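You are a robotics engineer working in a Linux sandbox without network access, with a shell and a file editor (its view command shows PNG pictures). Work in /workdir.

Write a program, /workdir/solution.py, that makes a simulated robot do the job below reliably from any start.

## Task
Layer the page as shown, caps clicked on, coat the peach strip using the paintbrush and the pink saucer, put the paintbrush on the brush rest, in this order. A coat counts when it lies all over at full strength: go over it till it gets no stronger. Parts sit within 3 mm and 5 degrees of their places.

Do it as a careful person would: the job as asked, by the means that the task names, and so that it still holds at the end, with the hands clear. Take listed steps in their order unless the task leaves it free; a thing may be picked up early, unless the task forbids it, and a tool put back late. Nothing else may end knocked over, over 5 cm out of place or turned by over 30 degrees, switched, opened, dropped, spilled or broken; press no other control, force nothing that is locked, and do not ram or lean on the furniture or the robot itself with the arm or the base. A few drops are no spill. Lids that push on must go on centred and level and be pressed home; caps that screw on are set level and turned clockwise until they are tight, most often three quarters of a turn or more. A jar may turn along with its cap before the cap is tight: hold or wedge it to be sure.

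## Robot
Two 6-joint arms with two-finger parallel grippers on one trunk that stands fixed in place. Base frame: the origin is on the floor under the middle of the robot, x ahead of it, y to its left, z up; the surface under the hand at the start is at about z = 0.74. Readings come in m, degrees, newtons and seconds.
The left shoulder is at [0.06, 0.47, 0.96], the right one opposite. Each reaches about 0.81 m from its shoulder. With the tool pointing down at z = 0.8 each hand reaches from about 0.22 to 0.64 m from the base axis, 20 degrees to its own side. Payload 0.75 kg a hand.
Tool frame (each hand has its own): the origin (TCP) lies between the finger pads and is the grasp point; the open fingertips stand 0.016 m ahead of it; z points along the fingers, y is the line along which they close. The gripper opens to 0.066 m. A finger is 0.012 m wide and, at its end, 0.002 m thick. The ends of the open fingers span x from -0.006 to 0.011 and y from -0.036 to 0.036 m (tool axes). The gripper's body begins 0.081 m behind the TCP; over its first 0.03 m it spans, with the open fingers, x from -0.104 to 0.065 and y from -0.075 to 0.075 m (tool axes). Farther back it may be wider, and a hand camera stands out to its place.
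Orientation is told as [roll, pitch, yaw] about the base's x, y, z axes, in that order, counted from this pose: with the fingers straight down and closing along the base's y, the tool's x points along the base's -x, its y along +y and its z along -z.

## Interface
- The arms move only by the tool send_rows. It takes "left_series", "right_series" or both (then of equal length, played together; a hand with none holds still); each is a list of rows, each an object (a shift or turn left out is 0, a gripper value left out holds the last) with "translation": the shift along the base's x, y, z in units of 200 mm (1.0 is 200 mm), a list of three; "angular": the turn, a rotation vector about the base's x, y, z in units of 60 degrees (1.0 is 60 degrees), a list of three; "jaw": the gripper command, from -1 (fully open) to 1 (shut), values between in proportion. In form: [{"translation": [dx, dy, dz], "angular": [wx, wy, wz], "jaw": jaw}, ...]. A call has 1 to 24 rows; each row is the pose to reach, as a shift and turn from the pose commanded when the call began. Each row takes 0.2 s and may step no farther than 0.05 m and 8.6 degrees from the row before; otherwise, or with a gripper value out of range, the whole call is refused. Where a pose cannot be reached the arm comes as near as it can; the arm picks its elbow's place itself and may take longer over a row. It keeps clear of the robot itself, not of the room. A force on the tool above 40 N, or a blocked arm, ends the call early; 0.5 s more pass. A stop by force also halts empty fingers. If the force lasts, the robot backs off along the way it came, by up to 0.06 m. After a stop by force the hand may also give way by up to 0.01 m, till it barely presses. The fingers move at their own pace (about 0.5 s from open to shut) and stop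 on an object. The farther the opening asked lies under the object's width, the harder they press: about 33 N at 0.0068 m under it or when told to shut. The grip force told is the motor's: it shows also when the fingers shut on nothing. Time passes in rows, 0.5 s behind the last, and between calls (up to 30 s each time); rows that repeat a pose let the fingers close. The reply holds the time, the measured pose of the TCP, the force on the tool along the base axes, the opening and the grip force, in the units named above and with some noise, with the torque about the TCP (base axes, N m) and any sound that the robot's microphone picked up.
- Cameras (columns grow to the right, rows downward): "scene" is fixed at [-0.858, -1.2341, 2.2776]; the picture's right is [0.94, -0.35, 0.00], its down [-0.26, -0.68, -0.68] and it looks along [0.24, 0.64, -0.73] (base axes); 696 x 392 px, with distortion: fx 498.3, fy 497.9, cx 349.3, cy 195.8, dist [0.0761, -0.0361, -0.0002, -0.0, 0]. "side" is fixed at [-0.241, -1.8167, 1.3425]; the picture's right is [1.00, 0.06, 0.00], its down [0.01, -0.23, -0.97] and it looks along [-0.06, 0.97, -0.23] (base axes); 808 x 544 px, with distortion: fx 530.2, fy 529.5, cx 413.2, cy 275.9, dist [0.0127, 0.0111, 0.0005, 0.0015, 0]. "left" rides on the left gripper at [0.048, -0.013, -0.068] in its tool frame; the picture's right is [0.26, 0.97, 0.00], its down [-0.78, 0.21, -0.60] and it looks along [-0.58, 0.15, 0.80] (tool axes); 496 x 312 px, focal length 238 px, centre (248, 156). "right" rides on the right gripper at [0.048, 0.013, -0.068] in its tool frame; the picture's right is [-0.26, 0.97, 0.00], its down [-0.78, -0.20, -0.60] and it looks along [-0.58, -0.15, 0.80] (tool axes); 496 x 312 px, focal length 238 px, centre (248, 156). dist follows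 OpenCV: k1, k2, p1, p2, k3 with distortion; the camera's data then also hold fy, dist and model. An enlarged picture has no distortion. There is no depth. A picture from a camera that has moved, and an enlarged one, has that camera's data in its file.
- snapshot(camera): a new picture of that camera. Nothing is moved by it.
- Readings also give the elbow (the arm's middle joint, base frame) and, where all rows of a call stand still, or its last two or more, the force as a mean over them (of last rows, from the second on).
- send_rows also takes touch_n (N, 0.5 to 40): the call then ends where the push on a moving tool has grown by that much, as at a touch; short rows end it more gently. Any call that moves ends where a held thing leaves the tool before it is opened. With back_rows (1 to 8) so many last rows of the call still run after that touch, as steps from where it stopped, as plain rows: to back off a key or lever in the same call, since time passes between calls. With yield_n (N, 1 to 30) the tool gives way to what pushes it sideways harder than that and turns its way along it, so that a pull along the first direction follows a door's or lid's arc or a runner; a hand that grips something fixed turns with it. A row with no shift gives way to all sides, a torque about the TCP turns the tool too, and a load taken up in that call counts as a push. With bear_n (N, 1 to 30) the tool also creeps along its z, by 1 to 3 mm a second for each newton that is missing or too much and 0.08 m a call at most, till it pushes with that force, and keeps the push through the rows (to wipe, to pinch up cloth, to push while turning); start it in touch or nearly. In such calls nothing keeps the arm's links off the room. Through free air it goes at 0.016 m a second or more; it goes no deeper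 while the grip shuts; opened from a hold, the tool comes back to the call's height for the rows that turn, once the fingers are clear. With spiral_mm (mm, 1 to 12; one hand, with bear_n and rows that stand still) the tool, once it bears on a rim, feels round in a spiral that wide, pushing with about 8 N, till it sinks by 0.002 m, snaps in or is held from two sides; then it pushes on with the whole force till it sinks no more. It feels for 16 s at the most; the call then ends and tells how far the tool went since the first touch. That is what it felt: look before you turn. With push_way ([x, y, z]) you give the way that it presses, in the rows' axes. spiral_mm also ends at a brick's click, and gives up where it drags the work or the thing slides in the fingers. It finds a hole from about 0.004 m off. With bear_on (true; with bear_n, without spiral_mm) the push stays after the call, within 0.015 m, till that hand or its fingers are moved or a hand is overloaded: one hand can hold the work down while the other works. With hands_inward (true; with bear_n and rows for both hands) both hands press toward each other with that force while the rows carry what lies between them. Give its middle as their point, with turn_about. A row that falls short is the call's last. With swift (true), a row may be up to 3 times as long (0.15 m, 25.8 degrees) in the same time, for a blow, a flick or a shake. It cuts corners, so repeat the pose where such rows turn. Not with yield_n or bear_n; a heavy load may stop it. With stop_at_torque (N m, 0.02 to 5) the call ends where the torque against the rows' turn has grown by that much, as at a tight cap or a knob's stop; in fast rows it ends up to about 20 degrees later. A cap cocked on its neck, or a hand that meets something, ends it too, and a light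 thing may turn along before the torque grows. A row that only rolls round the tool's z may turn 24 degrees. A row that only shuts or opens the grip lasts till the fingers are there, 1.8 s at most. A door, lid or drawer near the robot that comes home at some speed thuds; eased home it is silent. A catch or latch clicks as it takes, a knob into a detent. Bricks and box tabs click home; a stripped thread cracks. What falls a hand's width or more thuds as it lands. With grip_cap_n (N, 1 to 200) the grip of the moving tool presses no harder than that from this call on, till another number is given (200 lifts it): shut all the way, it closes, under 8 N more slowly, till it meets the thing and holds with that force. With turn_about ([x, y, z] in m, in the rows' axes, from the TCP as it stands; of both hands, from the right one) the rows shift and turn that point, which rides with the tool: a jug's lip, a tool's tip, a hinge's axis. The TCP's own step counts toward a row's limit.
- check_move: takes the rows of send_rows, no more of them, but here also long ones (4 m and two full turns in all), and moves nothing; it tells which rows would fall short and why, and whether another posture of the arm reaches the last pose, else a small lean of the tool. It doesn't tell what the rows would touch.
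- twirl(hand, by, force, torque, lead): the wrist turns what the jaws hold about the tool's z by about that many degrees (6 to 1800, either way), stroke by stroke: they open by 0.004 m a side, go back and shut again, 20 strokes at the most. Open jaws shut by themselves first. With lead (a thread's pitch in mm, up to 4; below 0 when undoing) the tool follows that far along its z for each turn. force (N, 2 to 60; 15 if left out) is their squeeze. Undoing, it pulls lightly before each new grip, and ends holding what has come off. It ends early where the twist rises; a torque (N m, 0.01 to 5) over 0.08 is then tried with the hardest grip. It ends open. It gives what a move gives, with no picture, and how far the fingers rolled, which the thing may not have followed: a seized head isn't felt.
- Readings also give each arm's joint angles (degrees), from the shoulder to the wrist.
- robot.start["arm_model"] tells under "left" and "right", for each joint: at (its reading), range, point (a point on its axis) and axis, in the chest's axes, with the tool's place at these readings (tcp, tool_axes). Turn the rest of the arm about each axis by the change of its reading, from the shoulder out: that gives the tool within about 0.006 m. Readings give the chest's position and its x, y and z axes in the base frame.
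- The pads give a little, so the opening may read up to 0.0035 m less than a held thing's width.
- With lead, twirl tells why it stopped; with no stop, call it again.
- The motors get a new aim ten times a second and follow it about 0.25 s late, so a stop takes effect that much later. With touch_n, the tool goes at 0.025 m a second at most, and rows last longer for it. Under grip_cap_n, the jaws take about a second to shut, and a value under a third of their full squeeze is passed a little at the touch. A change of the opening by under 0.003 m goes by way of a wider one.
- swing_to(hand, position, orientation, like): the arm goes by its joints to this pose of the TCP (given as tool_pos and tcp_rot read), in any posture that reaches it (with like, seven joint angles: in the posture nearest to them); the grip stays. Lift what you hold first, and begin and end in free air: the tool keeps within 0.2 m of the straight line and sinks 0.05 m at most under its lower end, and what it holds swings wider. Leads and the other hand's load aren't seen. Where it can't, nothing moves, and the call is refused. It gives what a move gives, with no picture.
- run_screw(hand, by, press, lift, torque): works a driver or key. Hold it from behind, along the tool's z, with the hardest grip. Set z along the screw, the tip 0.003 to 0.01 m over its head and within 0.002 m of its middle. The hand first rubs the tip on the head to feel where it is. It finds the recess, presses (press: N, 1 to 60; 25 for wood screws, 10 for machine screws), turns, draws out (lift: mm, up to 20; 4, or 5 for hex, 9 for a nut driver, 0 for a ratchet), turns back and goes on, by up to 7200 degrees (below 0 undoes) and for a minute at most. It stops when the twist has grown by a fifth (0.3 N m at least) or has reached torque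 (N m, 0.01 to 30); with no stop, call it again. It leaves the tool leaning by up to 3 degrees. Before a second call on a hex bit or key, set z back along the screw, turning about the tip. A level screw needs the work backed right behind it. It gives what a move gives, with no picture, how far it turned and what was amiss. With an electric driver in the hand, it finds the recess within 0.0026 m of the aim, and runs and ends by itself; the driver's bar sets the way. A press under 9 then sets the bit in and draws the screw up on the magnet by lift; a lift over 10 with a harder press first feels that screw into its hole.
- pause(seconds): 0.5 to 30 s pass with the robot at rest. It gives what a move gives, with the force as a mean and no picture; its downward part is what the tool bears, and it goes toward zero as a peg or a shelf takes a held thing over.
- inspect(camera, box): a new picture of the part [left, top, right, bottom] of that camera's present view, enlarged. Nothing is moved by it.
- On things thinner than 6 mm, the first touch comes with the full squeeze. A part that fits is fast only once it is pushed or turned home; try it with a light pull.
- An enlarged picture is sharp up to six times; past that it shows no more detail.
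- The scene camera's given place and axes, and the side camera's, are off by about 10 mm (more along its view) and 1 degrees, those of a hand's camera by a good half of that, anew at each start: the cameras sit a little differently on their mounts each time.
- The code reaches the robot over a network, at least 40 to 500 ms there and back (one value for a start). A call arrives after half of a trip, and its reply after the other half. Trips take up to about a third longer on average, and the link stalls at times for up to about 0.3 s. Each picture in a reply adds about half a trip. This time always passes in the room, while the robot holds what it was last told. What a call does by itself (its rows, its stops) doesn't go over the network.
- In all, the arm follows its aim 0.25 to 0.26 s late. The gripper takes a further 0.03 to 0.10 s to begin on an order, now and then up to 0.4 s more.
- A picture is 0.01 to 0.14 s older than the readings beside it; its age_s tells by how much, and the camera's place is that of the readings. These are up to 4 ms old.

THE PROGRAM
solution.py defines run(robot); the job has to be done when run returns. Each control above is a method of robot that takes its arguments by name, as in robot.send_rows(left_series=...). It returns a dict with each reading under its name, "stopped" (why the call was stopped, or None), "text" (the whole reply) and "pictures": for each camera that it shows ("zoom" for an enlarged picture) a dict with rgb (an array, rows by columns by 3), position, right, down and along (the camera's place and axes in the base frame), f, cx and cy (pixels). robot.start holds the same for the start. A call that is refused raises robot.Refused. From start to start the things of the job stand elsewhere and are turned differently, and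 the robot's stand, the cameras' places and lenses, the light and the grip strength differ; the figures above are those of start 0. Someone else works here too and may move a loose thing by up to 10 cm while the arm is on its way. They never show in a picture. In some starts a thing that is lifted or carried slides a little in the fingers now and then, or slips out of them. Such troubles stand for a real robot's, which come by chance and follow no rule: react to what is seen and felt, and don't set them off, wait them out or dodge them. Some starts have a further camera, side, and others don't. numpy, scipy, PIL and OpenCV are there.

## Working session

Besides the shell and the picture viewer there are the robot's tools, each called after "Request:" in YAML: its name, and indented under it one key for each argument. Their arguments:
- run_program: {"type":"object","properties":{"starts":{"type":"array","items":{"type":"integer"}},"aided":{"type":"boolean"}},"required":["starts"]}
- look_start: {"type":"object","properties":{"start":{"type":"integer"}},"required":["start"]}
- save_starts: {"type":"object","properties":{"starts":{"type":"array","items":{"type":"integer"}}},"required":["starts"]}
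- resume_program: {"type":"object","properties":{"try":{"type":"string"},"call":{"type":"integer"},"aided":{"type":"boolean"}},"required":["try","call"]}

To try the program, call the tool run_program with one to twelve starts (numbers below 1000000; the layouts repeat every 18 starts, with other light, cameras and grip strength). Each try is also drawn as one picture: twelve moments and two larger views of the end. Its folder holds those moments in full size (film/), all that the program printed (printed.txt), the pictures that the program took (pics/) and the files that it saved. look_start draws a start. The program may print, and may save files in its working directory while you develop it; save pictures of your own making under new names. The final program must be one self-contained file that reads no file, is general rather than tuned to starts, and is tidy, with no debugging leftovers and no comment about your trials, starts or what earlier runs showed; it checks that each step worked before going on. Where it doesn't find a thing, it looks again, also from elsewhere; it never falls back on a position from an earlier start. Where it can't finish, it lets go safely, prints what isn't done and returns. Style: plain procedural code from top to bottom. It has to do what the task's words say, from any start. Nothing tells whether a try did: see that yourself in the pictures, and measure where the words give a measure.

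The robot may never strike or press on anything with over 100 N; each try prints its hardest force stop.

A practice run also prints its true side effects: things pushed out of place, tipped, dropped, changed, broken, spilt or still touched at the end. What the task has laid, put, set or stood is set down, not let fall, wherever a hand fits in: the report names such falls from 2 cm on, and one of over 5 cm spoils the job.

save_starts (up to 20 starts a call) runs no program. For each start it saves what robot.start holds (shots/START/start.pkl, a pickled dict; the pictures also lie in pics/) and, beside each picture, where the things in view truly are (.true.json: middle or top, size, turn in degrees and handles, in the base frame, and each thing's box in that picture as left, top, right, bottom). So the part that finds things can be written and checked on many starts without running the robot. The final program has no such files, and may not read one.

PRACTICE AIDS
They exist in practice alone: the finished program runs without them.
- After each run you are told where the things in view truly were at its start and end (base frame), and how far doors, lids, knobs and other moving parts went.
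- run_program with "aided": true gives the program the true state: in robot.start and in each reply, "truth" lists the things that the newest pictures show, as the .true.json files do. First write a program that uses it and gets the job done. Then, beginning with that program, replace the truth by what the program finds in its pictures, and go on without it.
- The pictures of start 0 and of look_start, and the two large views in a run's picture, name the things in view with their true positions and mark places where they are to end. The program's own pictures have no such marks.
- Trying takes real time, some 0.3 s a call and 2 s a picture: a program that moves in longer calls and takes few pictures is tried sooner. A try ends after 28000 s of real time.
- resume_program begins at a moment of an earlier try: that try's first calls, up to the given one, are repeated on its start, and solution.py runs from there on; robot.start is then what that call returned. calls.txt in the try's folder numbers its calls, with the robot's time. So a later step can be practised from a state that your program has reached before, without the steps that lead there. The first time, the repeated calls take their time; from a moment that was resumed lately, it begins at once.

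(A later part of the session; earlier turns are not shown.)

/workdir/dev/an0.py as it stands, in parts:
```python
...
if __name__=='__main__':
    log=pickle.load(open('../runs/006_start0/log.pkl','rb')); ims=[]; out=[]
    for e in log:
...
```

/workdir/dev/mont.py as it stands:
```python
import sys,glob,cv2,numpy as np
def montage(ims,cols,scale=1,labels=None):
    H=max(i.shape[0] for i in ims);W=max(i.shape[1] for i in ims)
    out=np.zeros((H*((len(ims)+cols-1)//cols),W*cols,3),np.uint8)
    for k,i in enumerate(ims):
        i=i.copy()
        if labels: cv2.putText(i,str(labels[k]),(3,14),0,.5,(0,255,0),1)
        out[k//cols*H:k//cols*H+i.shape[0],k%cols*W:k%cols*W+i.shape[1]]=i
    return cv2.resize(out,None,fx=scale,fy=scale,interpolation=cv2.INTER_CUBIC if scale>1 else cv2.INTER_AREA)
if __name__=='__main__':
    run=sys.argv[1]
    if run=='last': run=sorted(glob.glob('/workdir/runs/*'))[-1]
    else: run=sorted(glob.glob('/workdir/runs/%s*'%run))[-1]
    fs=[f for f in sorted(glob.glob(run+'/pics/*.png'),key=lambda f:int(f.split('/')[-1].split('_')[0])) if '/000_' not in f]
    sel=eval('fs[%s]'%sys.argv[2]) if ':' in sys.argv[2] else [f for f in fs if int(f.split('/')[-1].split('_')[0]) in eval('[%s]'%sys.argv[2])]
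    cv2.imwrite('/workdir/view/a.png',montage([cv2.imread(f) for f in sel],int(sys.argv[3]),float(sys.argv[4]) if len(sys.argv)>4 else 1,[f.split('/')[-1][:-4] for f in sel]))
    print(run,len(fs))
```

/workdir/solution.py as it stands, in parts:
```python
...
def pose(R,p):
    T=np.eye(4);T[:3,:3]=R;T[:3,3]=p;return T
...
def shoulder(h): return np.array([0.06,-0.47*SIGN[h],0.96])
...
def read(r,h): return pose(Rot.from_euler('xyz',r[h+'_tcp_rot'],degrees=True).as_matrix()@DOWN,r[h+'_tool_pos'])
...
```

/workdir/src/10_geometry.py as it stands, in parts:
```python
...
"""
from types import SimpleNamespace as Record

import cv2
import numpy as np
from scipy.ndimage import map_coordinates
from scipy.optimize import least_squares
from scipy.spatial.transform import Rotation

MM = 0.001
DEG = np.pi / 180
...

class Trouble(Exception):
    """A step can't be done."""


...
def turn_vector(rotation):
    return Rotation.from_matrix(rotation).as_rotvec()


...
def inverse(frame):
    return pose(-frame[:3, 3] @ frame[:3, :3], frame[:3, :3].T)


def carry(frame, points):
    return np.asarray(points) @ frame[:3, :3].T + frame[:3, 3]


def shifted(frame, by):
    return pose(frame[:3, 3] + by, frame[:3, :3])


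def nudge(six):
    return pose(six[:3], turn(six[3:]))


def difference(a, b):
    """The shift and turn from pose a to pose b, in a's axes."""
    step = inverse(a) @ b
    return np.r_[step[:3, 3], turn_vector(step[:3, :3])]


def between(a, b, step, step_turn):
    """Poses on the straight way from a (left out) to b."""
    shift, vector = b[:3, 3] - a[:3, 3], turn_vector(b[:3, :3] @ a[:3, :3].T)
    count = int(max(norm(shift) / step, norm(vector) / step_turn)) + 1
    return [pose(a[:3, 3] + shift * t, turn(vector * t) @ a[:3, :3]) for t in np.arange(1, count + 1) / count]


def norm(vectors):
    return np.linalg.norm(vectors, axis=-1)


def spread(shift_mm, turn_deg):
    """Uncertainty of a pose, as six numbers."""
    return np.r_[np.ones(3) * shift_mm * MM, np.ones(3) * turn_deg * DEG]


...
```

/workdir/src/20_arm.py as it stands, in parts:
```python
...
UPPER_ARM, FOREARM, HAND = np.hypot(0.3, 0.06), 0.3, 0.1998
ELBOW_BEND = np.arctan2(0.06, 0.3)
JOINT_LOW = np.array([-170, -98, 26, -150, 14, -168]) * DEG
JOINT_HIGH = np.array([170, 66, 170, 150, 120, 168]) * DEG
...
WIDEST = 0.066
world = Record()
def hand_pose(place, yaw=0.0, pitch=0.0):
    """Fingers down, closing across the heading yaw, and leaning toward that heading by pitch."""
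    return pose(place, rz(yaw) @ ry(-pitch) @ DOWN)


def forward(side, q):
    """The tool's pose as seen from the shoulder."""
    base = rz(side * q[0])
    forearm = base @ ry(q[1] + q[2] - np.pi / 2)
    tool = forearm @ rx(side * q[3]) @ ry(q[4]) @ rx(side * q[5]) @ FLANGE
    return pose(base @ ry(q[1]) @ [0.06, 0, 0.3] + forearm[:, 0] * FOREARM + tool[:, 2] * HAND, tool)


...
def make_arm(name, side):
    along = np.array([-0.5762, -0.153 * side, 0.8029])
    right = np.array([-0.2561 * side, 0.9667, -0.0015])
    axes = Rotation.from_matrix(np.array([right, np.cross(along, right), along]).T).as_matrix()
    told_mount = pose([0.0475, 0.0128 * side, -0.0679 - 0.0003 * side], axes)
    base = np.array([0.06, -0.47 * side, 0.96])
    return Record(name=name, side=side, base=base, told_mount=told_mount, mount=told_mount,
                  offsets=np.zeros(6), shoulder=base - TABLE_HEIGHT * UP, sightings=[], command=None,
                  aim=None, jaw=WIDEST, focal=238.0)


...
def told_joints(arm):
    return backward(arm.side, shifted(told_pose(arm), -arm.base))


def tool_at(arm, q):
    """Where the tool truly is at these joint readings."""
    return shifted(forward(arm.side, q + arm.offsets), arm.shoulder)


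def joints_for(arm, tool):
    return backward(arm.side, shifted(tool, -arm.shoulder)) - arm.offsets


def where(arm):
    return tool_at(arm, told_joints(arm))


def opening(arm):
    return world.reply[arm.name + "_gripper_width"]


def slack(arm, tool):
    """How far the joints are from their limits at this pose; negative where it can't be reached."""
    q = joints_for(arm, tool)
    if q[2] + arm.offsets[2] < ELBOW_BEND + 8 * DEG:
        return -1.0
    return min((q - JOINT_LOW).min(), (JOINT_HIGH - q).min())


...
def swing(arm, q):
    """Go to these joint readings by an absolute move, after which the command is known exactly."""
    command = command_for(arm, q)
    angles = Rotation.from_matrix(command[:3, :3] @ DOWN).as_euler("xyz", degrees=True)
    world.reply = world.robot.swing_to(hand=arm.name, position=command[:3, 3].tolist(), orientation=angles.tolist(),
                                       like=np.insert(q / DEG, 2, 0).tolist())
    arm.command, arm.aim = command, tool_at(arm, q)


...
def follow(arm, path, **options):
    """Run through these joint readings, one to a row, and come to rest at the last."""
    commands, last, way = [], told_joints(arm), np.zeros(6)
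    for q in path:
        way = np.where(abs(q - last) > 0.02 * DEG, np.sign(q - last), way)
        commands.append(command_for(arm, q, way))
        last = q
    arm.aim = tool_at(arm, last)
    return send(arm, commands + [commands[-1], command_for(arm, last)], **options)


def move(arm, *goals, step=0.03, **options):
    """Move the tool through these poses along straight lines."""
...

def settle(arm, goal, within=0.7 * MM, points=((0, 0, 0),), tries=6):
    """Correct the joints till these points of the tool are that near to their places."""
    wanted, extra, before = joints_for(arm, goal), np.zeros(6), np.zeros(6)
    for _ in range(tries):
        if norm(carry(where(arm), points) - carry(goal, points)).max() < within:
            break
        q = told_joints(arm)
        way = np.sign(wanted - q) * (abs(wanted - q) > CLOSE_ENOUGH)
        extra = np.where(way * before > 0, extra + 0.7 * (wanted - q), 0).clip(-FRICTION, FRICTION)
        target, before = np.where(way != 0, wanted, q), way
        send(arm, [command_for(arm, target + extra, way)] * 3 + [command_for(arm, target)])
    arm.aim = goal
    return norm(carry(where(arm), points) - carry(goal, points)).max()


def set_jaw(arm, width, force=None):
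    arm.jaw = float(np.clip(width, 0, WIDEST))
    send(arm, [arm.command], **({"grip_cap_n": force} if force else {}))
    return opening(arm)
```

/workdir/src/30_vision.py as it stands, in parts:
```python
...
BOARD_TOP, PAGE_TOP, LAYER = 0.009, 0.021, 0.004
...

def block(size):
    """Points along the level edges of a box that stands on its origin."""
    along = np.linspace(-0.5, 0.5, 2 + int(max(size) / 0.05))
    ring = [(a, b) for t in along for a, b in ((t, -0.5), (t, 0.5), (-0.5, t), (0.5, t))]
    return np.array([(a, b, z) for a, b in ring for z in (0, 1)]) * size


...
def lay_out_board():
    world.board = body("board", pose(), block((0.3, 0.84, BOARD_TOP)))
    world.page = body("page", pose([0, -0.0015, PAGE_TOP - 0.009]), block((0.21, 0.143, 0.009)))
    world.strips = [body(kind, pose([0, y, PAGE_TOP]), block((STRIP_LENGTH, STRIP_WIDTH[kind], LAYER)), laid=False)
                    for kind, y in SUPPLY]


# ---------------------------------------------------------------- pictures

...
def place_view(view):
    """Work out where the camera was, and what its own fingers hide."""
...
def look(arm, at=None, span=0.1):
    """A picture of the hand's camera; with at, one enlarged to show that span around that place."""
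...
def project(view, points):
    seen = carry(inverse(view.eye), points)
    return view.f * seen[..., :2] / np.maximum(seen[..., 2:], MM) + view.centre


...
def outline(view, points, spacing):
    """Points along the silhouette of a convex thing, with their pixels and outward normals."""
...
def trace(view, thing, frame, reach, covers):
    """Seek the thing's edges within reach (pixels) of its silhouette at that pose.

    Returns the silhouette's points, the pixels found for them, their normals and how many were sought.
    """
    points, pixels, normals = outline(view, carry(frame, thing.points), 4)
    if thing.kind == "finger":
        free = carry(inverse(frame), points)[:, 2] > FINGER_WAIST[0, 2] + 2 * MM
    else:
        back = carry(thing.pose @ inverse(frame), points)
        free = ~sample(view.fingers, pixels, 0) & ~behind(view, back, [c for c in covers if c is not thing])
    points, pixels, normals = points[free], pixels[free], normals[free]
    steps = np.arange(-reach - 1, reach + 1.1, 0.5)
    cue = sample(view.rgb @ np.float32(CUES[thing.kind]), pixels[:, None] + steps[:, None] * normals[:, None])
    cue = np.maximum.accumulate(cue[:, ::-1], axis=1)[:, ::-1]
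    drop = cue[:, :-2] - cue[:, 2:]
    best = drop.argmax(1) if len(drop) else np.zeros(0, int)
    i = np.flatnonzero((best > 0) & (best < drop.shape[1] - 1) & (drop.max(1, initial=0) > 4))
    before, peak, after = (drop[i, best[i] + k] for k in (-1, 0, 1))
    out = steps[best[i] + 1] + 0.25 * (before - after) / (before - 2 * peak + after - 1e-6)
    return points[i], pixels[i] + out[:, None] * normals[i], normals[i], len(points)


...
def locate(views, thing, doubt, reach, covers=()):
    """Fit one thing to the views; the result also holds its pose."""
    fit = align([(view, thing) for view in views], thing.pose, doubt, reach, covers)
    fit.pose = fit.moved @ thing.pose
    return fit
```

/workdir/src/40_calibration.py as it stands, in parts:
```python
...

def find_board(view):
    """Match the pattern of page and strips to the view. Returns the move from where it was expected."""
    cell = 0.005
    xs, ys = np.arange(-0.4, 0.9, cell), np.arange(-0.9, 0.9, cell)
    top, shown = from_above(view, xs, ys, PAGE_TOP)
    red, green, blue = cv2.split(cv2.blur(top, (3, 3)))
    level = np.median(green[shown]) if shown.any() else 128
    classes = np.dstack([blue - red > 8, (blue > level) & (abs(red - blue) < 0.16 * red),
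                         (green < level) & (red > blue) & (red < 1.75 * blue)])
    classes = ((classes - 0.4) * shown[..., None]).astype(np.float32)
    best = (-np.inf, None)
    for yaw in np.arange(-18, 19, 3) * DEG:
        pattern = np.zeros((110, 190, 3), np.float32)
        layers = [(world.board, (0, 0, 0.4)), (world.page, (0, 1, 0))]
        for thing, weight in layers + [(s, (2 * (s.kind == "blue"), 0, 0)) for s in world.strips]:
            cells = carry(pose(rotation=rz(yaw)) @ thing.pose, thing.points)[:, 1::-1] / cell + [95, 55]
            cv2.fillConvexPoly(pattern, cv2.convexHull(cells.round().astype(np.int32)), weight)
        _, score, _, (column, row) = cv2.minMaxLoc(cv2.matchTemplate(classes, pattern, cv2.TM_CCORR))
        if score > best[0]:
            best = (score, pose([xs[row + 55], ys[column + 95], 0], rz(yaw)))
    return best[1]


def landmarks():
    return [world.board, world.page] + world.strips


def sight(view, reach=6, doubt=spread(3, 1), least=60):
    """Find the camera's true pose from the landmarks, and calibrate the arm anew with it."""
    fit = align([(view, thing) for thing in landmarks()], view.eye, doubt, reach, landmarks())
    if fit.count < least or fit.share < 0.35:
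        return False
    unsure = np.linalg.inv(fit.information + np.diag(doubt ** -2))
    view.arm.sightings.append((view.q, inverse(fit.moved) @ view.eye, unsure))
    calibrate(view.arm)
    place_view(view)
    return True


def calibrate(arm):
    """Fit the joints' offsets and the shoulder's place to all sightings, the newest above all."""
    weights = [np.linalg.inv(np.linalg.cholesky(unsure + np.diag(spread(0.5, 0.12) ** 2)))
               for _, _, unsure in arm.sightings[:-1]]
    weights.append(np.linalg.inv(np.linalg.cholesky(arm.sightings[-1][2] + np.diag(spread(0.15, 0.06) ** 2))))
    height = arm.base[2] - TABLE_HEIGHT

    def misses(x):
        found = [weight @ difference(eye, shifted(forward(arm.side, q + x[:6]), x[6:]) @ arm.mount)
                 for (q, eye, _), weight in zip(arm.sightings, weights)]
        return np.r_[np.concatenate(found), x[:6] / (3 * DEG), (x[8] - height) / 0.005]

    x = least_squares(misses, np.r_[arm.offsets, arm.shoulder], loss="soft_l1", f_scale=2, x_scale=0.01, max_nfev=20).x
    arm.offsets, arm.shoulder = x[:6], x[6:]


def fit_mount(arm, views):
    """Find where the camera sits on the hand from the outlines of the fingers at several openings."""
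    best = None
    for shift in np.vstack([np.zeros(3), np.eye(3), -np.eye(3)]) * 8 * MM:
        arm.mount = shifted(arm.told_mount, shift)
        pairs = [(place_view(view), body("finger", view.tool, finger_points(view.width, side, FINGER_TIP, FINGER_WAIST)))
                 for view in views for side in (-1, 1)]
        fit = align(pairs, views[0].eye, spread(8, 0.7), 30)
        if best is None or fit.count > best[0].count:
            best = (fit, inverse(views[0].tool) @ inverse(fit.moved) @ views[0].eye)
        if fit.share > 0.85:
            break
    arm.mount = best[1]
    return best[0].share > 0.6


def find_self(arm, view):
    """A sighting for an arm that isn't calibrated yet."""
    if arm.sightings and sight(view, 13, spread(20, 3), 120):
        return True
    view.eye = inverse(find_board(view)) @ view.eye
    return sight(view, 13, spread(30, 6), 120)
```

View /workdir/view/a.png

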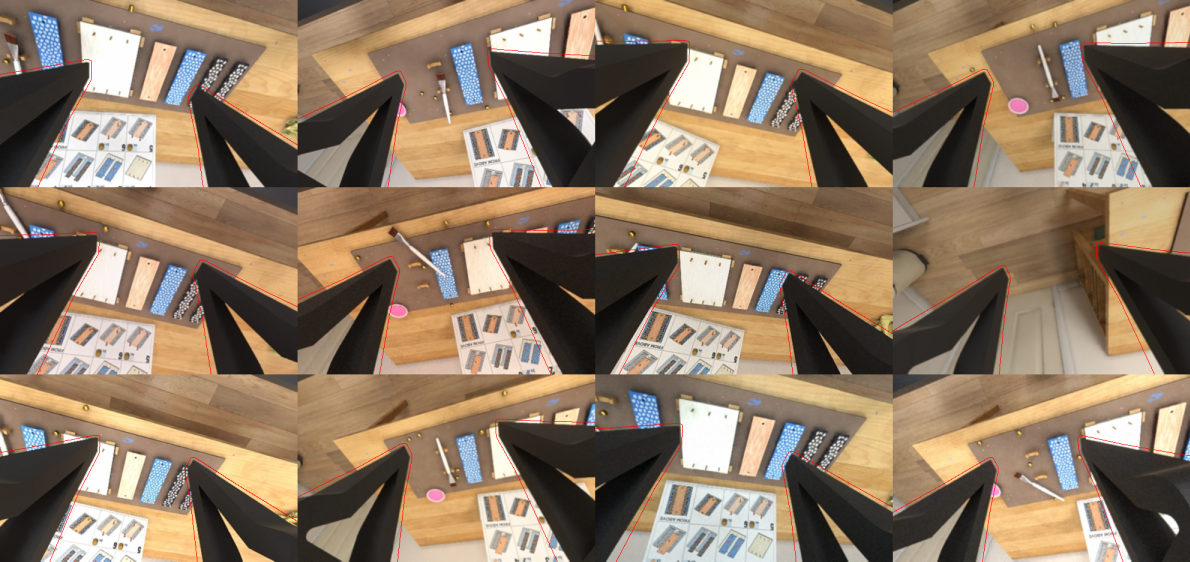

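```bash
cd /workdir/src && python3 - <<'E'
s=open('20_arm.py').read()
s=s.replace('''def settle(''','''def travel(arm, goal, height=0.09, step=0.04):
    """Go to goal by way of that height, turning the joints evenly while up there."""
    start = where(arm)
    ends = [within_reach(arm, shifted(end, max(0, height - end[2, 3]) * UP)) for end in (start, goal)]
    first, last = (joints_for(arm, end) for end in ends)
    path = [joints_for(arm, tool) for tool in between(start, ends[0], step, 6 * DEG)]
    level = min(end[2, 3] for end in ends)
    for t in np.linspace(0, 1, 200)[1:]:
        tool, before = tool_at(arm, first + t * (last - first)), tool_at(arm, path[-1])
        tool = within_reach(arm, shifted(tool, max(0, level - tool[2, 3]) * UP))
        gap = difference(before, tool)
        if t == 1 or norm(gap[:3]) > 0.85 * step or norm(gap[3:]) > 6.5 * DEG:
            path.append(joints_for(arm, tool))
    return follow(arm, path + [joints_for(arm, tool) for tool in between(ends[1], goal, step, 6 * DEG)])


def within_reach(arm, tool):
    """The pose, drawn toward the shoulder if the arm is too short for it."""
    wrist = tool[:3, 3] - HAND * tool[:3, 2] - arm.shoulder
    most = np.sqrt(max(LONGEST ** 2 - wrist[2] ** 2, 0.01))
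    return shifted(tool, wrist * [1, 1, 0] * min(0, most / norm(wrist[:2]) - 1))


def park(arm):
    rest = hand_pose(arm.shoulder + [0.24, 0.02 * arm.side, 0.02])
    if norm(where(arm)[:3, 3] - rest[:3, 3]) > 0.03:
        travel(arm, rest, 0.16)


def settle(''')
s=s.replace('''    if q[2] + arm.offsets[2] < ELBOW_BEND + 8 * DEG:
        return -1.0
    return min((q - JOINT_LOW).min(), (JOINT_HIGH - q).min())''','''    wrist = norm(tool[:3, 3] - HAND * tool[:3, 2] - arm.shoulder)
    return min((q - JOINT_LOW).min(), (JOINT_HIGH - q).min(), (LONGEST - wrist) * 10)''')
s=s.replace("ELBOW_BEND = np","LONGEST = 0.597\nELBOW_BEND = np").replace("[-170, -98, 26,","[-170, -98, 15,")
s=s.replace("aim=None, jaw","seen_mount=None, jaw").replace("    arm.command, arm.aim = command, tool_at(arm, q)\n","    arm.command = command\n").replace("    arm.aim = tool_at(arm, last)\n","").replace("    arm.aim = goal\n","")
open('20_arm.py','w').write(s)
s=open('40_calibration.py').read()
a=s.index('    def misses(x):'); b=s.index('def fit_mount')
s=s[:a]+'''    seen_mount, mount_weight = arm.seen_mount

    def misses(x):
        mount = seen_mount @ nudge(x[9:])
        found = [weight @ difference(eye, shifted(forward(arm.side, q + x[:6]), x[6:9]) @ mount)
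                 for (q, eye, _), weight in zip(arm.sightings, weights)]
        return np.r_[np.concatenate(found), x[:6] / (3 * DEG), (x[8] - height) / 0.005, mount_weight @ x[9:]]

    x = np.r_[arm.offsets, arm.shoulder, difference(seen_mount, arm.mount)]
    x = least_squares(misses, x, loss="soft_l1", f_scale=2, x_scale=0.01, max_nfev=20).x
    arm.offsets, arm.shoulder, arm.mount = x[:6], x[6:9], seen_mount @ nudge(x[9:])


'''+s[b:]
s=s.replace('''    arm.mount = best[1]
    return best[0].share > 0.6
''','''    fit, arm.mount = best
    arm.seen_mount = (arm.mount, np.linalg.cholesky(fit.information + np.diag(spread(8, 0.7) ** -2)).T)
    return fit.share > 0.7
''').replace("offsets and the shoulder's place","offsets, the shoulder's place and the camera's mount")
s+='''

def calibrate_arm(arm):
    """Find the board and the arm's own errors. Returns the views taken on the way."""
    for ahead, across in ((0.27, 0.42), (0.33, 0.42), (0.27, 0.28), (0.33, 0.55), (0.22, 0.5)):
        travel(arm, hand_pose(arm.shoulder + [ahead, across * arm.side, 0.0]), 0.2)
        views = []
        for width in (0.012, 0.038, WIDEST):
            set_jaw(arm, width)
            views.append(look(arm))
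        if fit_mount(arm, views) and find_self(arm, place_view(views[-1])):
            break
    else:
        raise Trouble("the %s camera doesn't find the board" % arm.name)
    views = views[-1:]
    for x, y, z, yaw, pitch in TOUR[arm.name]:
        travel(arm, within_reach(arm, hand_pose([x, y, z], yaw * DEG, pitch * DEG)))
        views.append(look(arm))
        find_self(arm, views[-1])
    if len(arm.sightings) < 4:
        raise Trouble("the %s camera loses sight of the board" % arm.name)
    return [place_view(view) for view in views]
'''
s=s.replace('''def find_board''','''TOUR = {"left": ((-0.10, 0.28, 0.18, 0, 5), (-0.10, 0.20, 0.13, 35, 10), (-0.02, 0.16, 0.13, -50, 20),
                 (-0.10, 0.02, 0.11, 0, 5), (0.02, 0.02, 0.14, -25, 25), (-0.04, -0.06, 0.15, -45, 10)),
        "right": ((0.0, -0.06, 0.16, 30, 15), (-0.10, -0.10, 0.13, -20, 5), (0.0, -0.20, 0.18, 50, 5),
                  (-0.14, -0.27, 0.20, 0, 0), (0.02, -0.30, 0.20, 10, 0), (-0.08, -0.42, 0.21, 20, 0))}


def find_board''',1)
open('40_calibration.py','w').write(s)
E
cat > ../dev/hooks.py <<'E'

# ================= debug hooks
import pickle, copy, time, os
np.set_printoptions(precision=4,suppress=True,linewidth=200)
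DBG=Record(n=0,calls=0,views=[],truth=None)
class Spy:
    def __init__(s,r): s.r=r; s.start=r.start; s.Refused=r.Refused
    def __getattr__(s,k):
        f=getattr(s.r,k)
        def g(**a):
            r=f(**a); DBG.calls+=1
            if 'truth' in r: DBG.truth=r['truth']
            if r.get('stopped'): print('  [%d] STOPPED'%DBG.calls,r['stopped'])
            for l in r.get('text','').split('\n'):
                if any(w in l.lower() for w in('sound','heard','click','thud')): print('  [%d]'%DBG.calls,l[:200])
            return r
        return g
_view_of=view_of
def view_of(arm,picture):
    v=_view_of(arm,picture); v.n=DBG.calls
    w=copy.deepcopy({k:x for k,x in vars(world).items() if k not in('robot','reply','views')}) if getattr(DBG,'deep',0) else None
    pickle.dump(dict(picture=picture,arm=arm,width=v.width,world=w,truth=DBG.truth),open('v%04d.pkl'%DBG.calls,'wb'))
    return v
_sight=sight
def sight(view,*a,**k):
    e=view.eye.copy(); ok=_sight(view,*a,**k); arm=view.arm
    d=difference(e,arm.sightings[-1][1]) if ok else np.zeros(6); d2=difference(view.eye,arm.sightings[-1][1]) if ok else d
    print('  [%d] sight'%view.n,arm.name,ok,(d[:3]*1e3).round(1),(d[3:]/DEG).round(2),'left',(d2[:3]*1e3).round(1),(d2[3:]/DEG).round(2)); return ok
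def showcal(arm): print(arm.name,'off',(arm.offsets/DEG).round(2),'sh',arm.shoulder.round(4),'mount',((arm.mount-arm.told_mount)[:3,3]*1e3).round(1),(turn_vector(arm.mount[:3,:3]@arm.told_mount[:3,:3].T)/DEG).round(2))
def ckpt(name=''):
    print('CKPT',name,DBG.calls); pickle.dump({k:x for k,x in vars(world).items() if k!='robot'},open('ckpt%d.pkl'%DBG.calls,'wb'))
def restore(robot,run,n):
    import glob
    vars(world).update(pickle.load(open(glob.glob('/workdir/runs/%s*/ckpt%d.pkl'%(run,n))[0],'rb'))); world.robot=Spy(robot); DBG.calls=n
def truth(name,cam='scene'):
    r=world.robot.snapshot(camera=cam)
    for t in r.get('truth',[]):
        if name in t['name']: print('   T',t['name'],t.get('centre'),t.get('yaw'),t.get('tilt'),t.get('foot_top_z'),t.get('now',''))
def state(arm,tag=''):
    r=world.reply; T=where(arm); print('  [%d]'%DBG.calls,tag,(T[:3,3]*1e3).round(1),'F',r[arm.name+'_ft_force'],r.get(arm.name+'_mean force'),'w',opening(arm),r[arm.name+'_finger_force'])
E
cat > ../dev/x1.py <<'E'
def run(robot):
    world.robot=Spy(robot); world.reply=robot.start; lay_out_board()
    world.left,world.right=L,R=make_arm('left',-1),make_arm('right',1)
    for arm in (L,R): swing(arm,told_joints(arm))
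    park(L); calibrate_arm(R); showcal(R); park(R); calibrate_arm(L); showcal(L); ckpt()
    s=world.strips[1]; arm=L
    G=hand_pose([-.05,0,.016-.001],0,10*DEG)
    travel(arm,shifted(s.pose@G,.03*UP)); v=look(arm); sight(v)
    f=locate([v],s,spread(3,2),6); print('strip',difference(s.pose,f.pose)*1e3,f.share)
    move(arm,s.pose@G,step=.01); print(settle(arm,s.pose@G)); state(arm,'at')
    set_jaw(arm,0,10); state(arm,'gripped'); look(arm)
    move(arm,shifted(s.pose@G,.04*UP),step=.015); state(arm,'lifted')
    seat=pose([0,POST_Y,PAGE_TOP]); travel(arm,shifted(seat@G,.024*UP),.075,.03); v=look(arm)
    world.strips.remove(s); sight(v); s.pose=v.tool@inverse(G)
    f=locate([v],s,spread(3,3),9); print('held',difference(s.pose,f.pose)*1e3,f.share); G=inverse(f.pose)@v.tool
    holes=carry(inverse(G),[[-POST_X,0,0],[POST_X,0,0]])
    print(settle(arm,shifted(seat@G,.019*UP),points=holes)); look(arm); ckpt()
    for z in (.012,.006,.003): move(arm,shifted(seat@G,z*UP),step=.004); state(arm,'down')
    look(arm); set_jaw(arm,WIDEST); move(arm,shifted(seat@G,.05*UP)); look(arm); truth('blue')
E
cat > ../dev/mk.sh <<'E'
#!/bin/bash
# mk.sh [experiment] : assemble solution.py
cd /workdir; if [ -z "$1" ]; then cat src/*.py > solution.py; else cat src/*.py dev/hooks.py dev/$1.py > solution.py; fi; python3 -c "import ast;ast.parse(open('solution.py').read())"
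E
chmod +x ../dev/mk.sh; ../dev/mk.sh x1
```

```text
(no output)
```

Request:
run_program:
  starts: [0]
  aided: true

```text
start 0: the program crashed; ended at 90 s after 56 calls; force stops 0; side effects: page blue1 is still touched; picture: runs/010_start0/film.png
truly, at the start (base frame, m): blue strip middle [0.44, 0.275, 0.763], turned -90.0 degrees; blue strip middle [0.44, -0.1, 0.763], turned -90.0 degrees; black strip middle [0.44, 0.355, 0.763], turned -90.0 degrees; black strip middle [0.44, 0.425, 0.763], turned -90.0 degrees; peach strip middle [0.44, 0.188, 0.763], turned -90.0 degrees; post cap middle [0.461, -0.264, 0.755], turned 53.0 degrees; post cap middle [0.576, -0.062, 0.755], turned -141.0 degrees; post cap middle [0.283, 0.088, 0.747], turned 86.0 degrees; post cap middle [0.49, -0.226, 0.755], turned -106.0 degrees; post cap middle [0.407, -0.405, 0.746], turned 103.0 degrees; paintbrush middle [0.514, -0.193, 0.769], turned 171.0 degrees; pink saucer middle [0.496, -0.38, 0.753], turned 12.0 degrees; brush rest top [0.415, -0.185, 0.765], turned 90.0 degrees; paintbrush bristles middle [0.41, -0.177, 0.773], turned to 0.1 degrees (shut -45.0, open 45.0); journal with brass posts middle [0.44, 0.05, 0.765], turned -90.0 degrees; brown work board middle [0.44, 0.05, 0.755], turned -90.0 degrees
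truly, at the end (base frame, m): blue strip middle [0.439, 0.09, 0.787], turned -91.0 degrees; blue strip middle [0.44, -0.1, 0.763], turned -90.0 degrees; black strip middle [0.44, 0.355, 0.763], turned -90.0 degrees; black strip middle [0.44, 0.425, 0.763], turned -90.0 degrees; peach strip middle [0.44, 0.188, 0.763], turned -90.0 degrees; post cap middle [0.461, -0.264, 0.755], turned 53.0 degrees; post cap middle [0.49, -0.226, 0.755], turned -106.0 degrees; post cap middle [0.407, -0.405, 0.746], turned 103.0 degrees; paintbrush middle [0.514, -0.193, 0.769], turned 171.0 degrees; pink saucer middle [0.496, -0.38, 0.753], turned 12.0 degrees; brush rest top [0.415, -0.185, 0.765], turned 90.0 degrees; journal with brass posts middle [0.44, 0.05, 0.765], turned -90.0 degrees; brown work board middle [0.44, 0.05, 0.755], turned -90.0 degrees; paintbrush bristles middle [0.41, -0.177, 0.773], turned to 0.1 degrees (shut -45.0, open 45.0); leaflet middle [0.751, 0.047, 0.873], turned -83.0 degrees; cream work board middle [0.72, 0.05, 0.563], turned -90.0 degrees
truly, parts that move: paintbrush bristles turns from -45 (shut) to 45 (open) degrees: 0.1 at the start, 0.1 to 0.1 on the way, 0.1 at the end
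.8 -0.2  0.2] [-0.08 -0.14  0.12]
  [14] sight right True [-0.6  3.3  0.4] [ 0.2  -0.01  0.05] left [-0.1  1.4 -0.5] [0.23 0.05 0.03]
  [16] sight right True [ 2.2  0.1 -2.6] [ 0.35 -0.14  0.21] left [ 1.4  1.4 -1.2] [ 0.28 -0.33  0.04]
  [18] sight right True [ 8.3 -4.6  2.2] [-0.73 -1.47 -0.77] left [ 9.5 -2.8 -0.9] [-0.54 -1.34 -0.63]
  [20] sight right False [0. 0. 0.] [0. 0. 0.] left [0. 0. 0.] [0. 0. 0.]
  [20] sight right False [0. 0. 0.] [0. 0. 0.] left [0. 0. 0.] [0. 0. 0.]
  [22] sight right False [0. 0. 0.] [0. 0. 0.] left [0. 0. 0.] [0. 0. 0.]
  [22] sight right False [0. 0. 0.] [0. 0. 0.] left [0. 0. 0.] [0. 0. 0.]
right off [-0.18 -0.88  0.59  0.9   2.04  2.8 ] sh [-0.3722 -0.5198  0.2142] mount [ 0.5  1.7 -8.5] [ 0.68  0.49 -0.5 ]
  [30] sight left True [ -0.3 -30.6 -13.9] [-4.42 -0.72  1.83] left [-6.5  0.6  1.5] [-9.42  0.56  0.61]
  [32] sight left True [22.1 -5.7 -1.5] [-5.67 -2.02  1.97] left [13.1 -0.6  3.7] [ 0.19 -2.11 -2.11]
  [34] sight left True [-3.2 -1.3 -8.3] [-1.59 -0.05  0.76] left [-0.6  0.4 -0.5] [0.02 0.15 0.01]
  [36] sight left True [ 3.3 -0.2 -2.3] [-0.41  1.25  1.69] left [-0.   0.5  0.1] [0.11 0.15 0.  ]
  [38] sight left True [ 3.7 -4.1  1.4] [-0.63 -1.05  0.16] left [ 1.6 -0.4  0.5] [-0.18 -0.54  0.02]
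  [40] sight left True [0.7 2.7 1.2] [-0.23  1.37  0.26] left [-1.3  0.2  0.2] [-0.07  0.39  0.06]
  [42] sight left True [-0.7  0.6  1. ] [ 0.22  0.29 -0.05] left [-0.1  0.4  0.2] [ 0.1   0.11 -0.02]
left off [ 1.41 -0.12  0.5  -3.9  -1.23  0.13] sh [-0.3818  0.418   0.2184] mount [2.5 2.  9.3] [-0.67 -0.37 -0.18]
CKPT  42
  [44] sight left True [-0.3  2.5 -0.1] [ 0.15  0.24 -0.13] left [-0.1  1.   0. ] [ 0.1   0.16 -0.1 ]
strip [-0.5446 -0.4165 -0.5514 -2.254  -7.8161 -4.5032] 0.9712230215827338
0.0008122297088215642
  [51] at [-49.2 224.7  36.1] F [0.7, 0.0, -0.8] None w 0.066 0.0
  [52] gripped [-49.7 225.4  36.3] F [-0.5, -0.2, -0.6] [-0.2, 0.12, -0.25] w 0.0555 9.0
  [54] lifted [-49.1 224.7  75.5] F [0.6, -0.8, -0.1] None w 0.0555 8.8
Traceback (most recent call last):
  File "solution.py", line 655, in run
    world.strips.remove(s); sight(v); s.pose=v.tool@inverse(G)
    ~~~~~~~~~~~~~~~~~~~^^^
ValueError: The truth value of an array with more than one element is ambiguous. Use a.any() or a.all()
```

```bash
cd /workdir/src && python3 - <<'E'
s=open('10_geometry.py').read()
s=s.replace("from types import SimpleNamespace as Record\n\n","").replace('''class Trouble''','''class Record:
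    """Named values."""

    def __init__(self, **values):
        vars(self).update(values)


class Trouble''')
open('10_geometry.py','w').write(s)
E
cat > ../dev/lib.py <<'E'
import glob,json,pickle,sys,time,__main__
exec(''.join(open(f).read() for f in sorted(glob.glob('/workdir/src/*.py'))))
from mont import montage
np.set_printoptions(precision=4,suppress=True,linewidth=200)
def draw(view,things,covers=None,sc=1,fingers=False,reach=3):
    im=cv2.resize(view.rgb[...,::-1].clip(0,255).astype(np.uint8),None,fx=sc,fy=sc,interpolation=cv2.INTER_CUBIC)
    for t in things:
        for u in outline(view,carry(t.pose,t.points),5/sc)[1]: cv2.circle(im,tuple(np.int32((u+.5)*sc)),0 if sc>1 else 1,(0,255,0),-1)
        if covers is not None:
            for u in trace(view,t,t.pose,reach,covers)[1]: cv2.circle(im,tuple(np.int32((u+.5)*sc)),1,(0,0,255),-1)
    if fingers: e=cv2.Canny(cv2.resize(view.fingers.astype(np.uint8)*255,None,fx=sc,fy=sc),50,100)>0; im[e]=(255,0,255)
    cv2.putText(im,str(getattr(view,'n','')),(3,14),0,.5,(0,255,255),1)
    return im
def rundir(run): return sorted(glob.glob('/workdir/runs/%s*'%run))[-1]
def loadview(run,n,arm=None):
    d=pickle.load(open(rundir(run)+'/v%04d.pkl'%n,'rb'))
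    if d.get('world'): vars(world).update(d['world'])
    a=arm or d['arm']; world.reply={a.name+'_gripper_width':d['width']}; v=view_of(a,d['picture']); v.n=n; v.truth=d['truth']; return v
def nums(run): return [int(f[-8:-4]) for f in sorted(glob.glob(rundir(run)+'/v*.pkl'))]
def show(ims,cols=3,sc=1,name='a'): cv2.imwrite('/workdir/view/%s.png'%name,montage(ims,cols,sc))
def showcal(arm): print(arm.name,'off',(arm.offsets/DEG).round(2),'sh',arm.shoulder.round(4),'mount',((arm.mount-arm.told_mount)[:3,3]*1e3).round(1),(turn_vector(arm.mount[:3,:3]@arm.told_mount[:3,:3].T)/DEG).round(2))
def six(d): return np.r_[d[:3]*1e3,d[3:]/DEG].round(2)
E
cat > ../dev/t3.py <<'E'
from lib import *
lay_out_board(); ns=nums('010'); print(ns); ims=[]
for name,side,ns in (('right',1,ns[:9]),('left',-1,ns[9:18])):
    arm=make_arm(name,side); vs=[loadview('010',n,arm) for n in ns]; print(fit_mount(arm,vs[:3]))
    for v in vs[2:]:
        place_view(v); e=v.eye.copy(); ok=find_self(arm,v); q,eye,un=arm.sightings[-1]
        print(v.n,ok,six(difference(e,eye)),six(difference(v.eye,eye)),six(np.sqrt(np.diag(un))))
        if ok: v.eye=eye
        ims.append(draw(v,landmarks(),landmarks()))
    showcal(arm)
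show(ims[:9])
E
cd ../dev; python3 t3.py
```

```text
[6, 8, 10, 12, 14, 16, 18, 20, 22, 26, 28, 30, 32, 34, 36, 38, 40, 42, 44, 53, 56]
True
10 True [-158.11 -332.25 -240.84    1.17   -3.03    1.56] [  0.85 -18.26  -1.31  -2.88  -0.21   0.25] [0.44 0.66 0.21 0.11 0.06 0.05]
12 True [  1.22 -15.27  -4.52  -2.26  -1.46  -2.25] [ 0.82 -0.18  0.19 -0.08 -0.14  0.12] [0.77 0.99 0.77 0.21 0.18 0.06]
14 True [-0.56  3.27  0.43  0.2  -0.01  0.05] [-0.08  1.44 -0.46  0.23  0.05  0.03] [0.42 0.56 0.27 0.1  0.09 0.08]
16 True [ 2.21  0.08 -2.63  0.35 -0.14  0.21] [ 1.42  1.36 -1.15  0.28 -0.33  0.04] [1.44 1.05 0.61 0.2  0.26 0.1 ]
18 True [ 8.34 -4.63  2.23 -0.73 -1.47 -0.77] [ 9.51 -2.76 -0.92 -0.54 -1.34 -0.63] [1.55 0.76 0.34 0.14 0.22 0.11]
20 False [  35.8  -131.14  -94.05   -0.88   -6.73    7.47] [  35.02 -139.18  -99.94   -0.88   -6.73    7.47] [1.55 0.76 0.34 0.14 0.22 0.11]
22 False [184.19 -40.73 -15.07   0.05 -13.01  15.35] [180.68 -53.05 -24.33   0.05 -13.01  15.35] [1.55 0.76 0.34 0.14 0.22 0.11]
right off [-0.18 -0.88  0.59  0.9   2.04  2.8 ] sh [-0.3722 -0.5198  0.2142] mount [ 0.5  1.7 -8.5] [ 0.68  0.49 -0.5 ]
True
30 True [  61.37 -360.62 -261.97   -4.42   -0.72    1.83] [-6.46  0.65  1.5  -9.42  0.56  0.61] [0.36 0.47 0.19 0.08 0.06 0.04]
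32 True [22.13 -5.7  -1.53 -5.67 -2.02  1.97] [13.07 -0.64  3.73  0.19 -2.11 -2.11] [0.62 0.87 0.33 0.21 0.12 0.13]
34 True [-3.24 -1.33 -8.33 -1.59 -0.05  0.76] [-0.63  0.43 -0.46  0.02  0.15  0.01] [0.32 0.36 0.13 0.08 0.07 0.07]
36 True [ 3.33 -0.25 -2.34 -0.41  1.25  1.69] [-0.03  0.51  0.11  0.11  0.15  0.  ] [0.51 0.45 0.37 0.1  0.1  0.07]
38 True [ 3.74 -4.13  1.44 -0.63 -1.05  0.16] [ 1.6  -0.42  0.46 -0.18 -0.54  0.02] [0.32 0.22 0.13 0.05 0.07 0.04]
40 True [ 0.73  2.69  1.23 -0.23  1.37  0.26] [-1.32  0.17  0.21 -0.07  0.39  0.06] [0.5  0.54 0.37 0.15 0.12 0.05]
42 True [-0.69  0.58  0.97  0.22  0.29 -0.05] [-0.07  0.35  0.21  0.1   0.11 -0.02] [0.55 0.48 0.16 0.1  0.11 0.05]
left off [ 1.41 -0.12  0.5  -3.9  -1.23  0.13] sh [-0.3818  0.418   0.2184] mount [2.5 2.  9.3] [-0.67 -0.37 -0.18]
```

View /workdir/view/a.png

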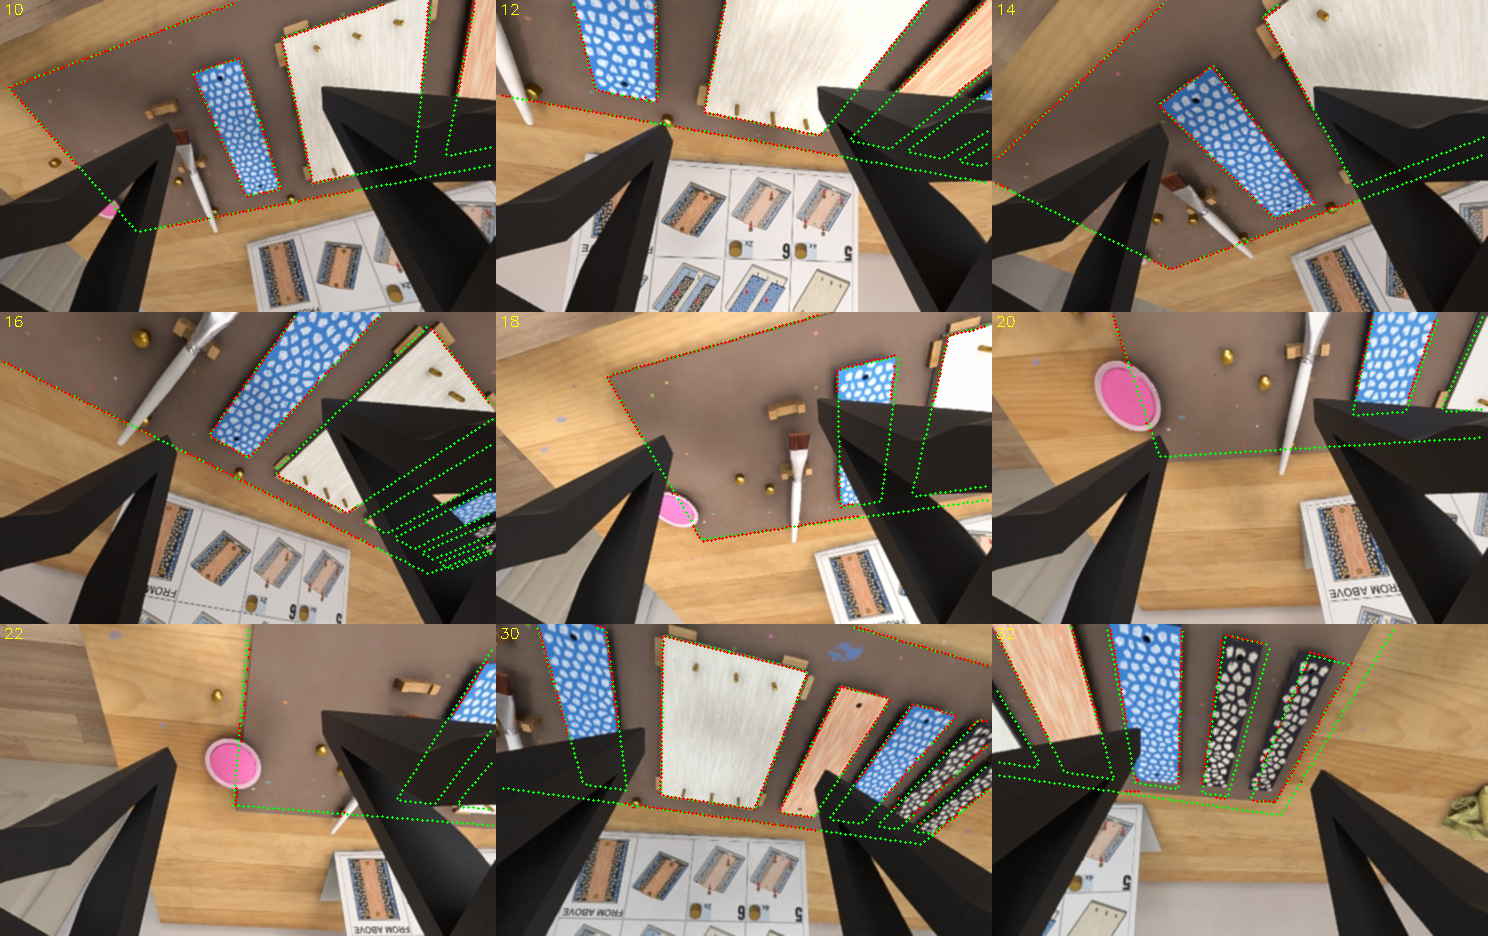

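```bash
cd /workdir/src && python3 - <<'E'
s=open('40_calibration.py').read()
a=s.index('    x = np.r_[arm.offsets'); b=s.index('def fit_mount')
s=s[:a]+'''    x, trust = np.r_[arm.offsets, arm.shoulder, difference(seen_mount, arm.mount)], np.ones(6 * len(weights) + 13)
    for _ in range(6):
        now = misses(x)
        slopes = np.array([misses(x + step) - now for step in np.eye(len(x)) * 1e-5]).T / 1e-5
        step = np.linalg.lstsq(slopes * trust[:, None], -now * trust, rcond=None)[0]
        x = x + step
        trust[:-13] = np.repeat((1 + (misses(x)[:-13].reshape(-1, 6) ** 2).sum(1) / 20) ** -0.5, 6)
        if abs(step).max() < 1e-4 and trust.min() > 0.7:
            break
    arm.offsets, arm.shoulder, arm.mount = x[:6], x[6:9], seen_mount @ nudge(x[9:])


'''+s[b:]
s=s.replace("return [world.board, world.page] + world.strips","return [world.board, world.page] + [strip for strip in world.strips if strip.kind != \"black\"]")
s=s.replace("np.linalg.inv(fit.information + np.diag(doubt ** -2))","np.linalg.inv(fit.information / 4 + np.diag(doubt ** -2))")
s=s.replace("doubt, reach, landmarks())","doubt, reach, landmarks() + world.strips)")
open('40_calibration.py','w').write(s)
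s=open('30_vision.py').read()
s=s.replace("pose([0, -0.0015, PAGE_TOP - 0.009]), block((0.21, 0.143, 0.009))","pose([0, -0.0015, PAGE_TOP]), block((0.21, 0.143, 0))")
open('30_vision.py','w').write(s)
s=open('10_geometry.py').read()
s=s.replace("from scipy.optimize import least_squares\n","")
open('10_geometry.py','w').write(s)
E
cat > ../dev/t4.py <<'E'
from lib import *
lay_out_board(); log=pickle.load(open('../runs/006_start0/log.pkl','rb')); res={}
for name,side,ns in (('right',1,[6,8,10]),('left',-1,[26,28,30])):
    arm=make_arm(name,side); vs=[loadview('010',n,arm) for n in ns]; fit_mount(arm,vs); find_self(arm,place_view(vs[-1])); vs=[]
    for e in log:
        if e.get('tag')=='cal' and e['cam']==name:
            world.reply=e['state']; v=view_of(arm,list(e['r']['pictures'].values())[0]); e0=v.eye.copy(); ok=find_self(arm,v); vs.append(v)
    showcal(arm)
    d=np.array([six(difference(tool_at(arm,q)@arm.mount,eye)) for q,eye,un in arm.sightings]); print(len(d),d.std(0))
    for v in vs:
        place_view(v)
        for k,t in enumerate(landmarks()):
            P,u,n,_=trace(v,t,t.pose,3,landmarks()+world.strips); r=((u-project(v,P))*n).sum(1); L=carry(inverse(t.pose),P); hs=t.points.max(0)
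            for l,p,ri,ni in zip(L,P,r,n):
                ax=int(abs(l[1])/hs[1]>abs(l[0])/hs[0]); o=np.zeros(3); o[ax]=np.sign(l[ax])*MM
                g=(project(v,p+o)-project(v,p))@ni
                if g>.5: res.setdefault((k,t.kind,'xy'[ax],int(np.sign(l[ax])),'top' if l[2]>=hs[2]/2-1e-6 else 'low'),[]).append((ri/g,ri))
for k in sorted(res):
    a=np.array(res[k])
    if len(a)>40: print(k,len(a),'mm %.2f px %.2f iqr %.2f'%(*np.median(a,0),np.subtract(*np.percentile(a[:,0],[75,25]))))
E
cd ../dev; python3 t4.py
```

```text
right off [-0.48 -0.22  0.02  0.95  2.03  2.77] sh [-0.375  -0.5202  0.2186] mount [ 0.1  1.1 -8.8] [ 0.34  0.77 -0.67]
17 [0.9289 1.0526 0.4018 0.1585 0.15   0.0684]
left off [ 0.99 -0.09  0.05 -3.83 -0.8  -0.2 ] sh [-0.3846  0.416   0.2173] mount [2.2 2.1 9. ] [-0.6  -0.14 -0.15]
17 [0.785  0.8995 0.4014 0.1278 0.1238 0.0564]
(0, 'board', 'x', -1, 'low') 271 mm 0.10 px 0.10 iqr 0.41
(0, 'board', 'x', -1, 'top') 894 mm -0.26 px -0.29 iqr 0.58
(0, 'board', 'x', 1, 'top') 1095 mm -0.55 px -0.38 iqr 0.59
(1, 'page', 'x', -1, 'top') 847 mm -0.08 px -0.11 iqr 0.51
(1, 'page', 'x', 1, 'top') 459 mm -0.11 px -0.07 iqr 0.69
(1, 'page', 'y', -1, 'top') 1234 mm -0.06 px -0.06 iqr 0.46
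(1, 'page', 'y', 1, 'top') 1039 mm 0.09 px 0.07 iqr 0.56
(2, 'blue', 'x', -1, 'low') 105 mm -0.01 px -0.01 iqr 0.79
(2, 'blue', 'x', -1, 'top') 100 mm 0.31 px 0.35 iqr 0.40
(2, 'blue', 'x', 1, 'top') 196 mm 0.19 px 0.15 iqr 1.15
(2, 'blue', 'y', -1, 'low') 121 mm 0.02 px 0.03 iqr 0.22
(2, 'blue', 'y', -1, 'top') 477 mm 0.18 px 0.18 iqr 0.84
(2, 'blue', 'y', 1, 'low') 684 mm -0.52 px -0.48 iqr 0.92
(2, 'blue', 'y', 1, 'top') 220 mm -0.16 px -0.17 iqr 0.38
(3, 'blue', 'x', -1, 'low') 47 mm 0.00 px 0.00 iqr 0.70
(3, 'blue', 'x', -1, 'top') 42 mm 0.24 px 0.21 iqr 0.37
(3, 'blue', 'x', 1, 'top') 62 mm 0.07 px 0.05 iqr 0.58
(3, 'blue', 'y', -1, 'low') 324 mm -1.67 px -1.27 iqr 1.12
(3, 'blue', 'y', 1, 'top') 147 mm -0.05 px -0.03 iqr 0.68
(4, 'peach', 'x', -1, 'low') 92 mm 0.00 px 0.00 iqr 0.97
(4, 'peach', 'x', -1, 'top') 81 mm 0.22 px 0.27 iqr 0.28
(4, 'peach', 'x', 1, 'top') 199 mm -0.25 px -0.18 iqr 0.51
(4, 'peach', 'y', -1, 'low') 640 mm -1.72 px -1.31 iqr 0.87
(4, 'peach', 'y', -1, 'top') 133 mm 0.09 px 0.09 iqr 0.65
(4, 'peach', 'y', 1, 'top') 458 mm -0.26 px -0.21 iqr 0.65
```

```bash
cd /workdir/src && python3 - <<'E'
s=open('40_calibration.py').read()
a=s.index('TOUR'); b=s.index('def find_board')
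s=s[:a]+'''TOUR = {"left": ((-0.14, 0.25, 0.20, 0, -10), (-0.13, 0.10, 0.13, 35, 5), (-0.07, 0.14, 0.13, -50, 15),
                 (0.0, 0.04, 0.22, -25, 0), (-0.08, 0.02, 0.12, -45, 30), (-0.12, 0.02, 0.11, 0, 5)),
        "right": ((-0.13, -0.05, 0.22, 10, -12), (-0.13, -0.06, 0.11, -20, 5), (-0.07, -0.07, 0.12, 50, 25),
                  (0.03, -0.12, 0.22, 25, -5), (0.04, -0.36, 0.24, 10, -12), (-0.13, -0.31, 0.24, 0, -12))}


'''+s[b:]
s=s.replace("spread(20, 3), 120)","spread(20, 3), 80)").replace("spread(30, 6), 120)","spread(30, 6), 100)")
open('40_calibration.py','w').write(s)
s=open('30_vision.py').read()
s=s.replace('''    points, pixels, normals = points[free], pixels[free], normals[free]
''','''    if thing.kind in FLAT:
        rise = thing.points[:, 2].max() - carry(inverse(frame), points)[:, 2:]
        free &= ((pixels - project(view, points + rise * frame[:3, 2])) * normals).sum(1) < 1
    points, pixels, normals = points[free], pixels[free], normals[free]
''').replace('''

def block''','''FLAT = ("blue", "black", "peach")


def block''',1)
open('30_vision.py','w').write(s)
E
../dev/mk.sh x1
```

```text
(no output)
```

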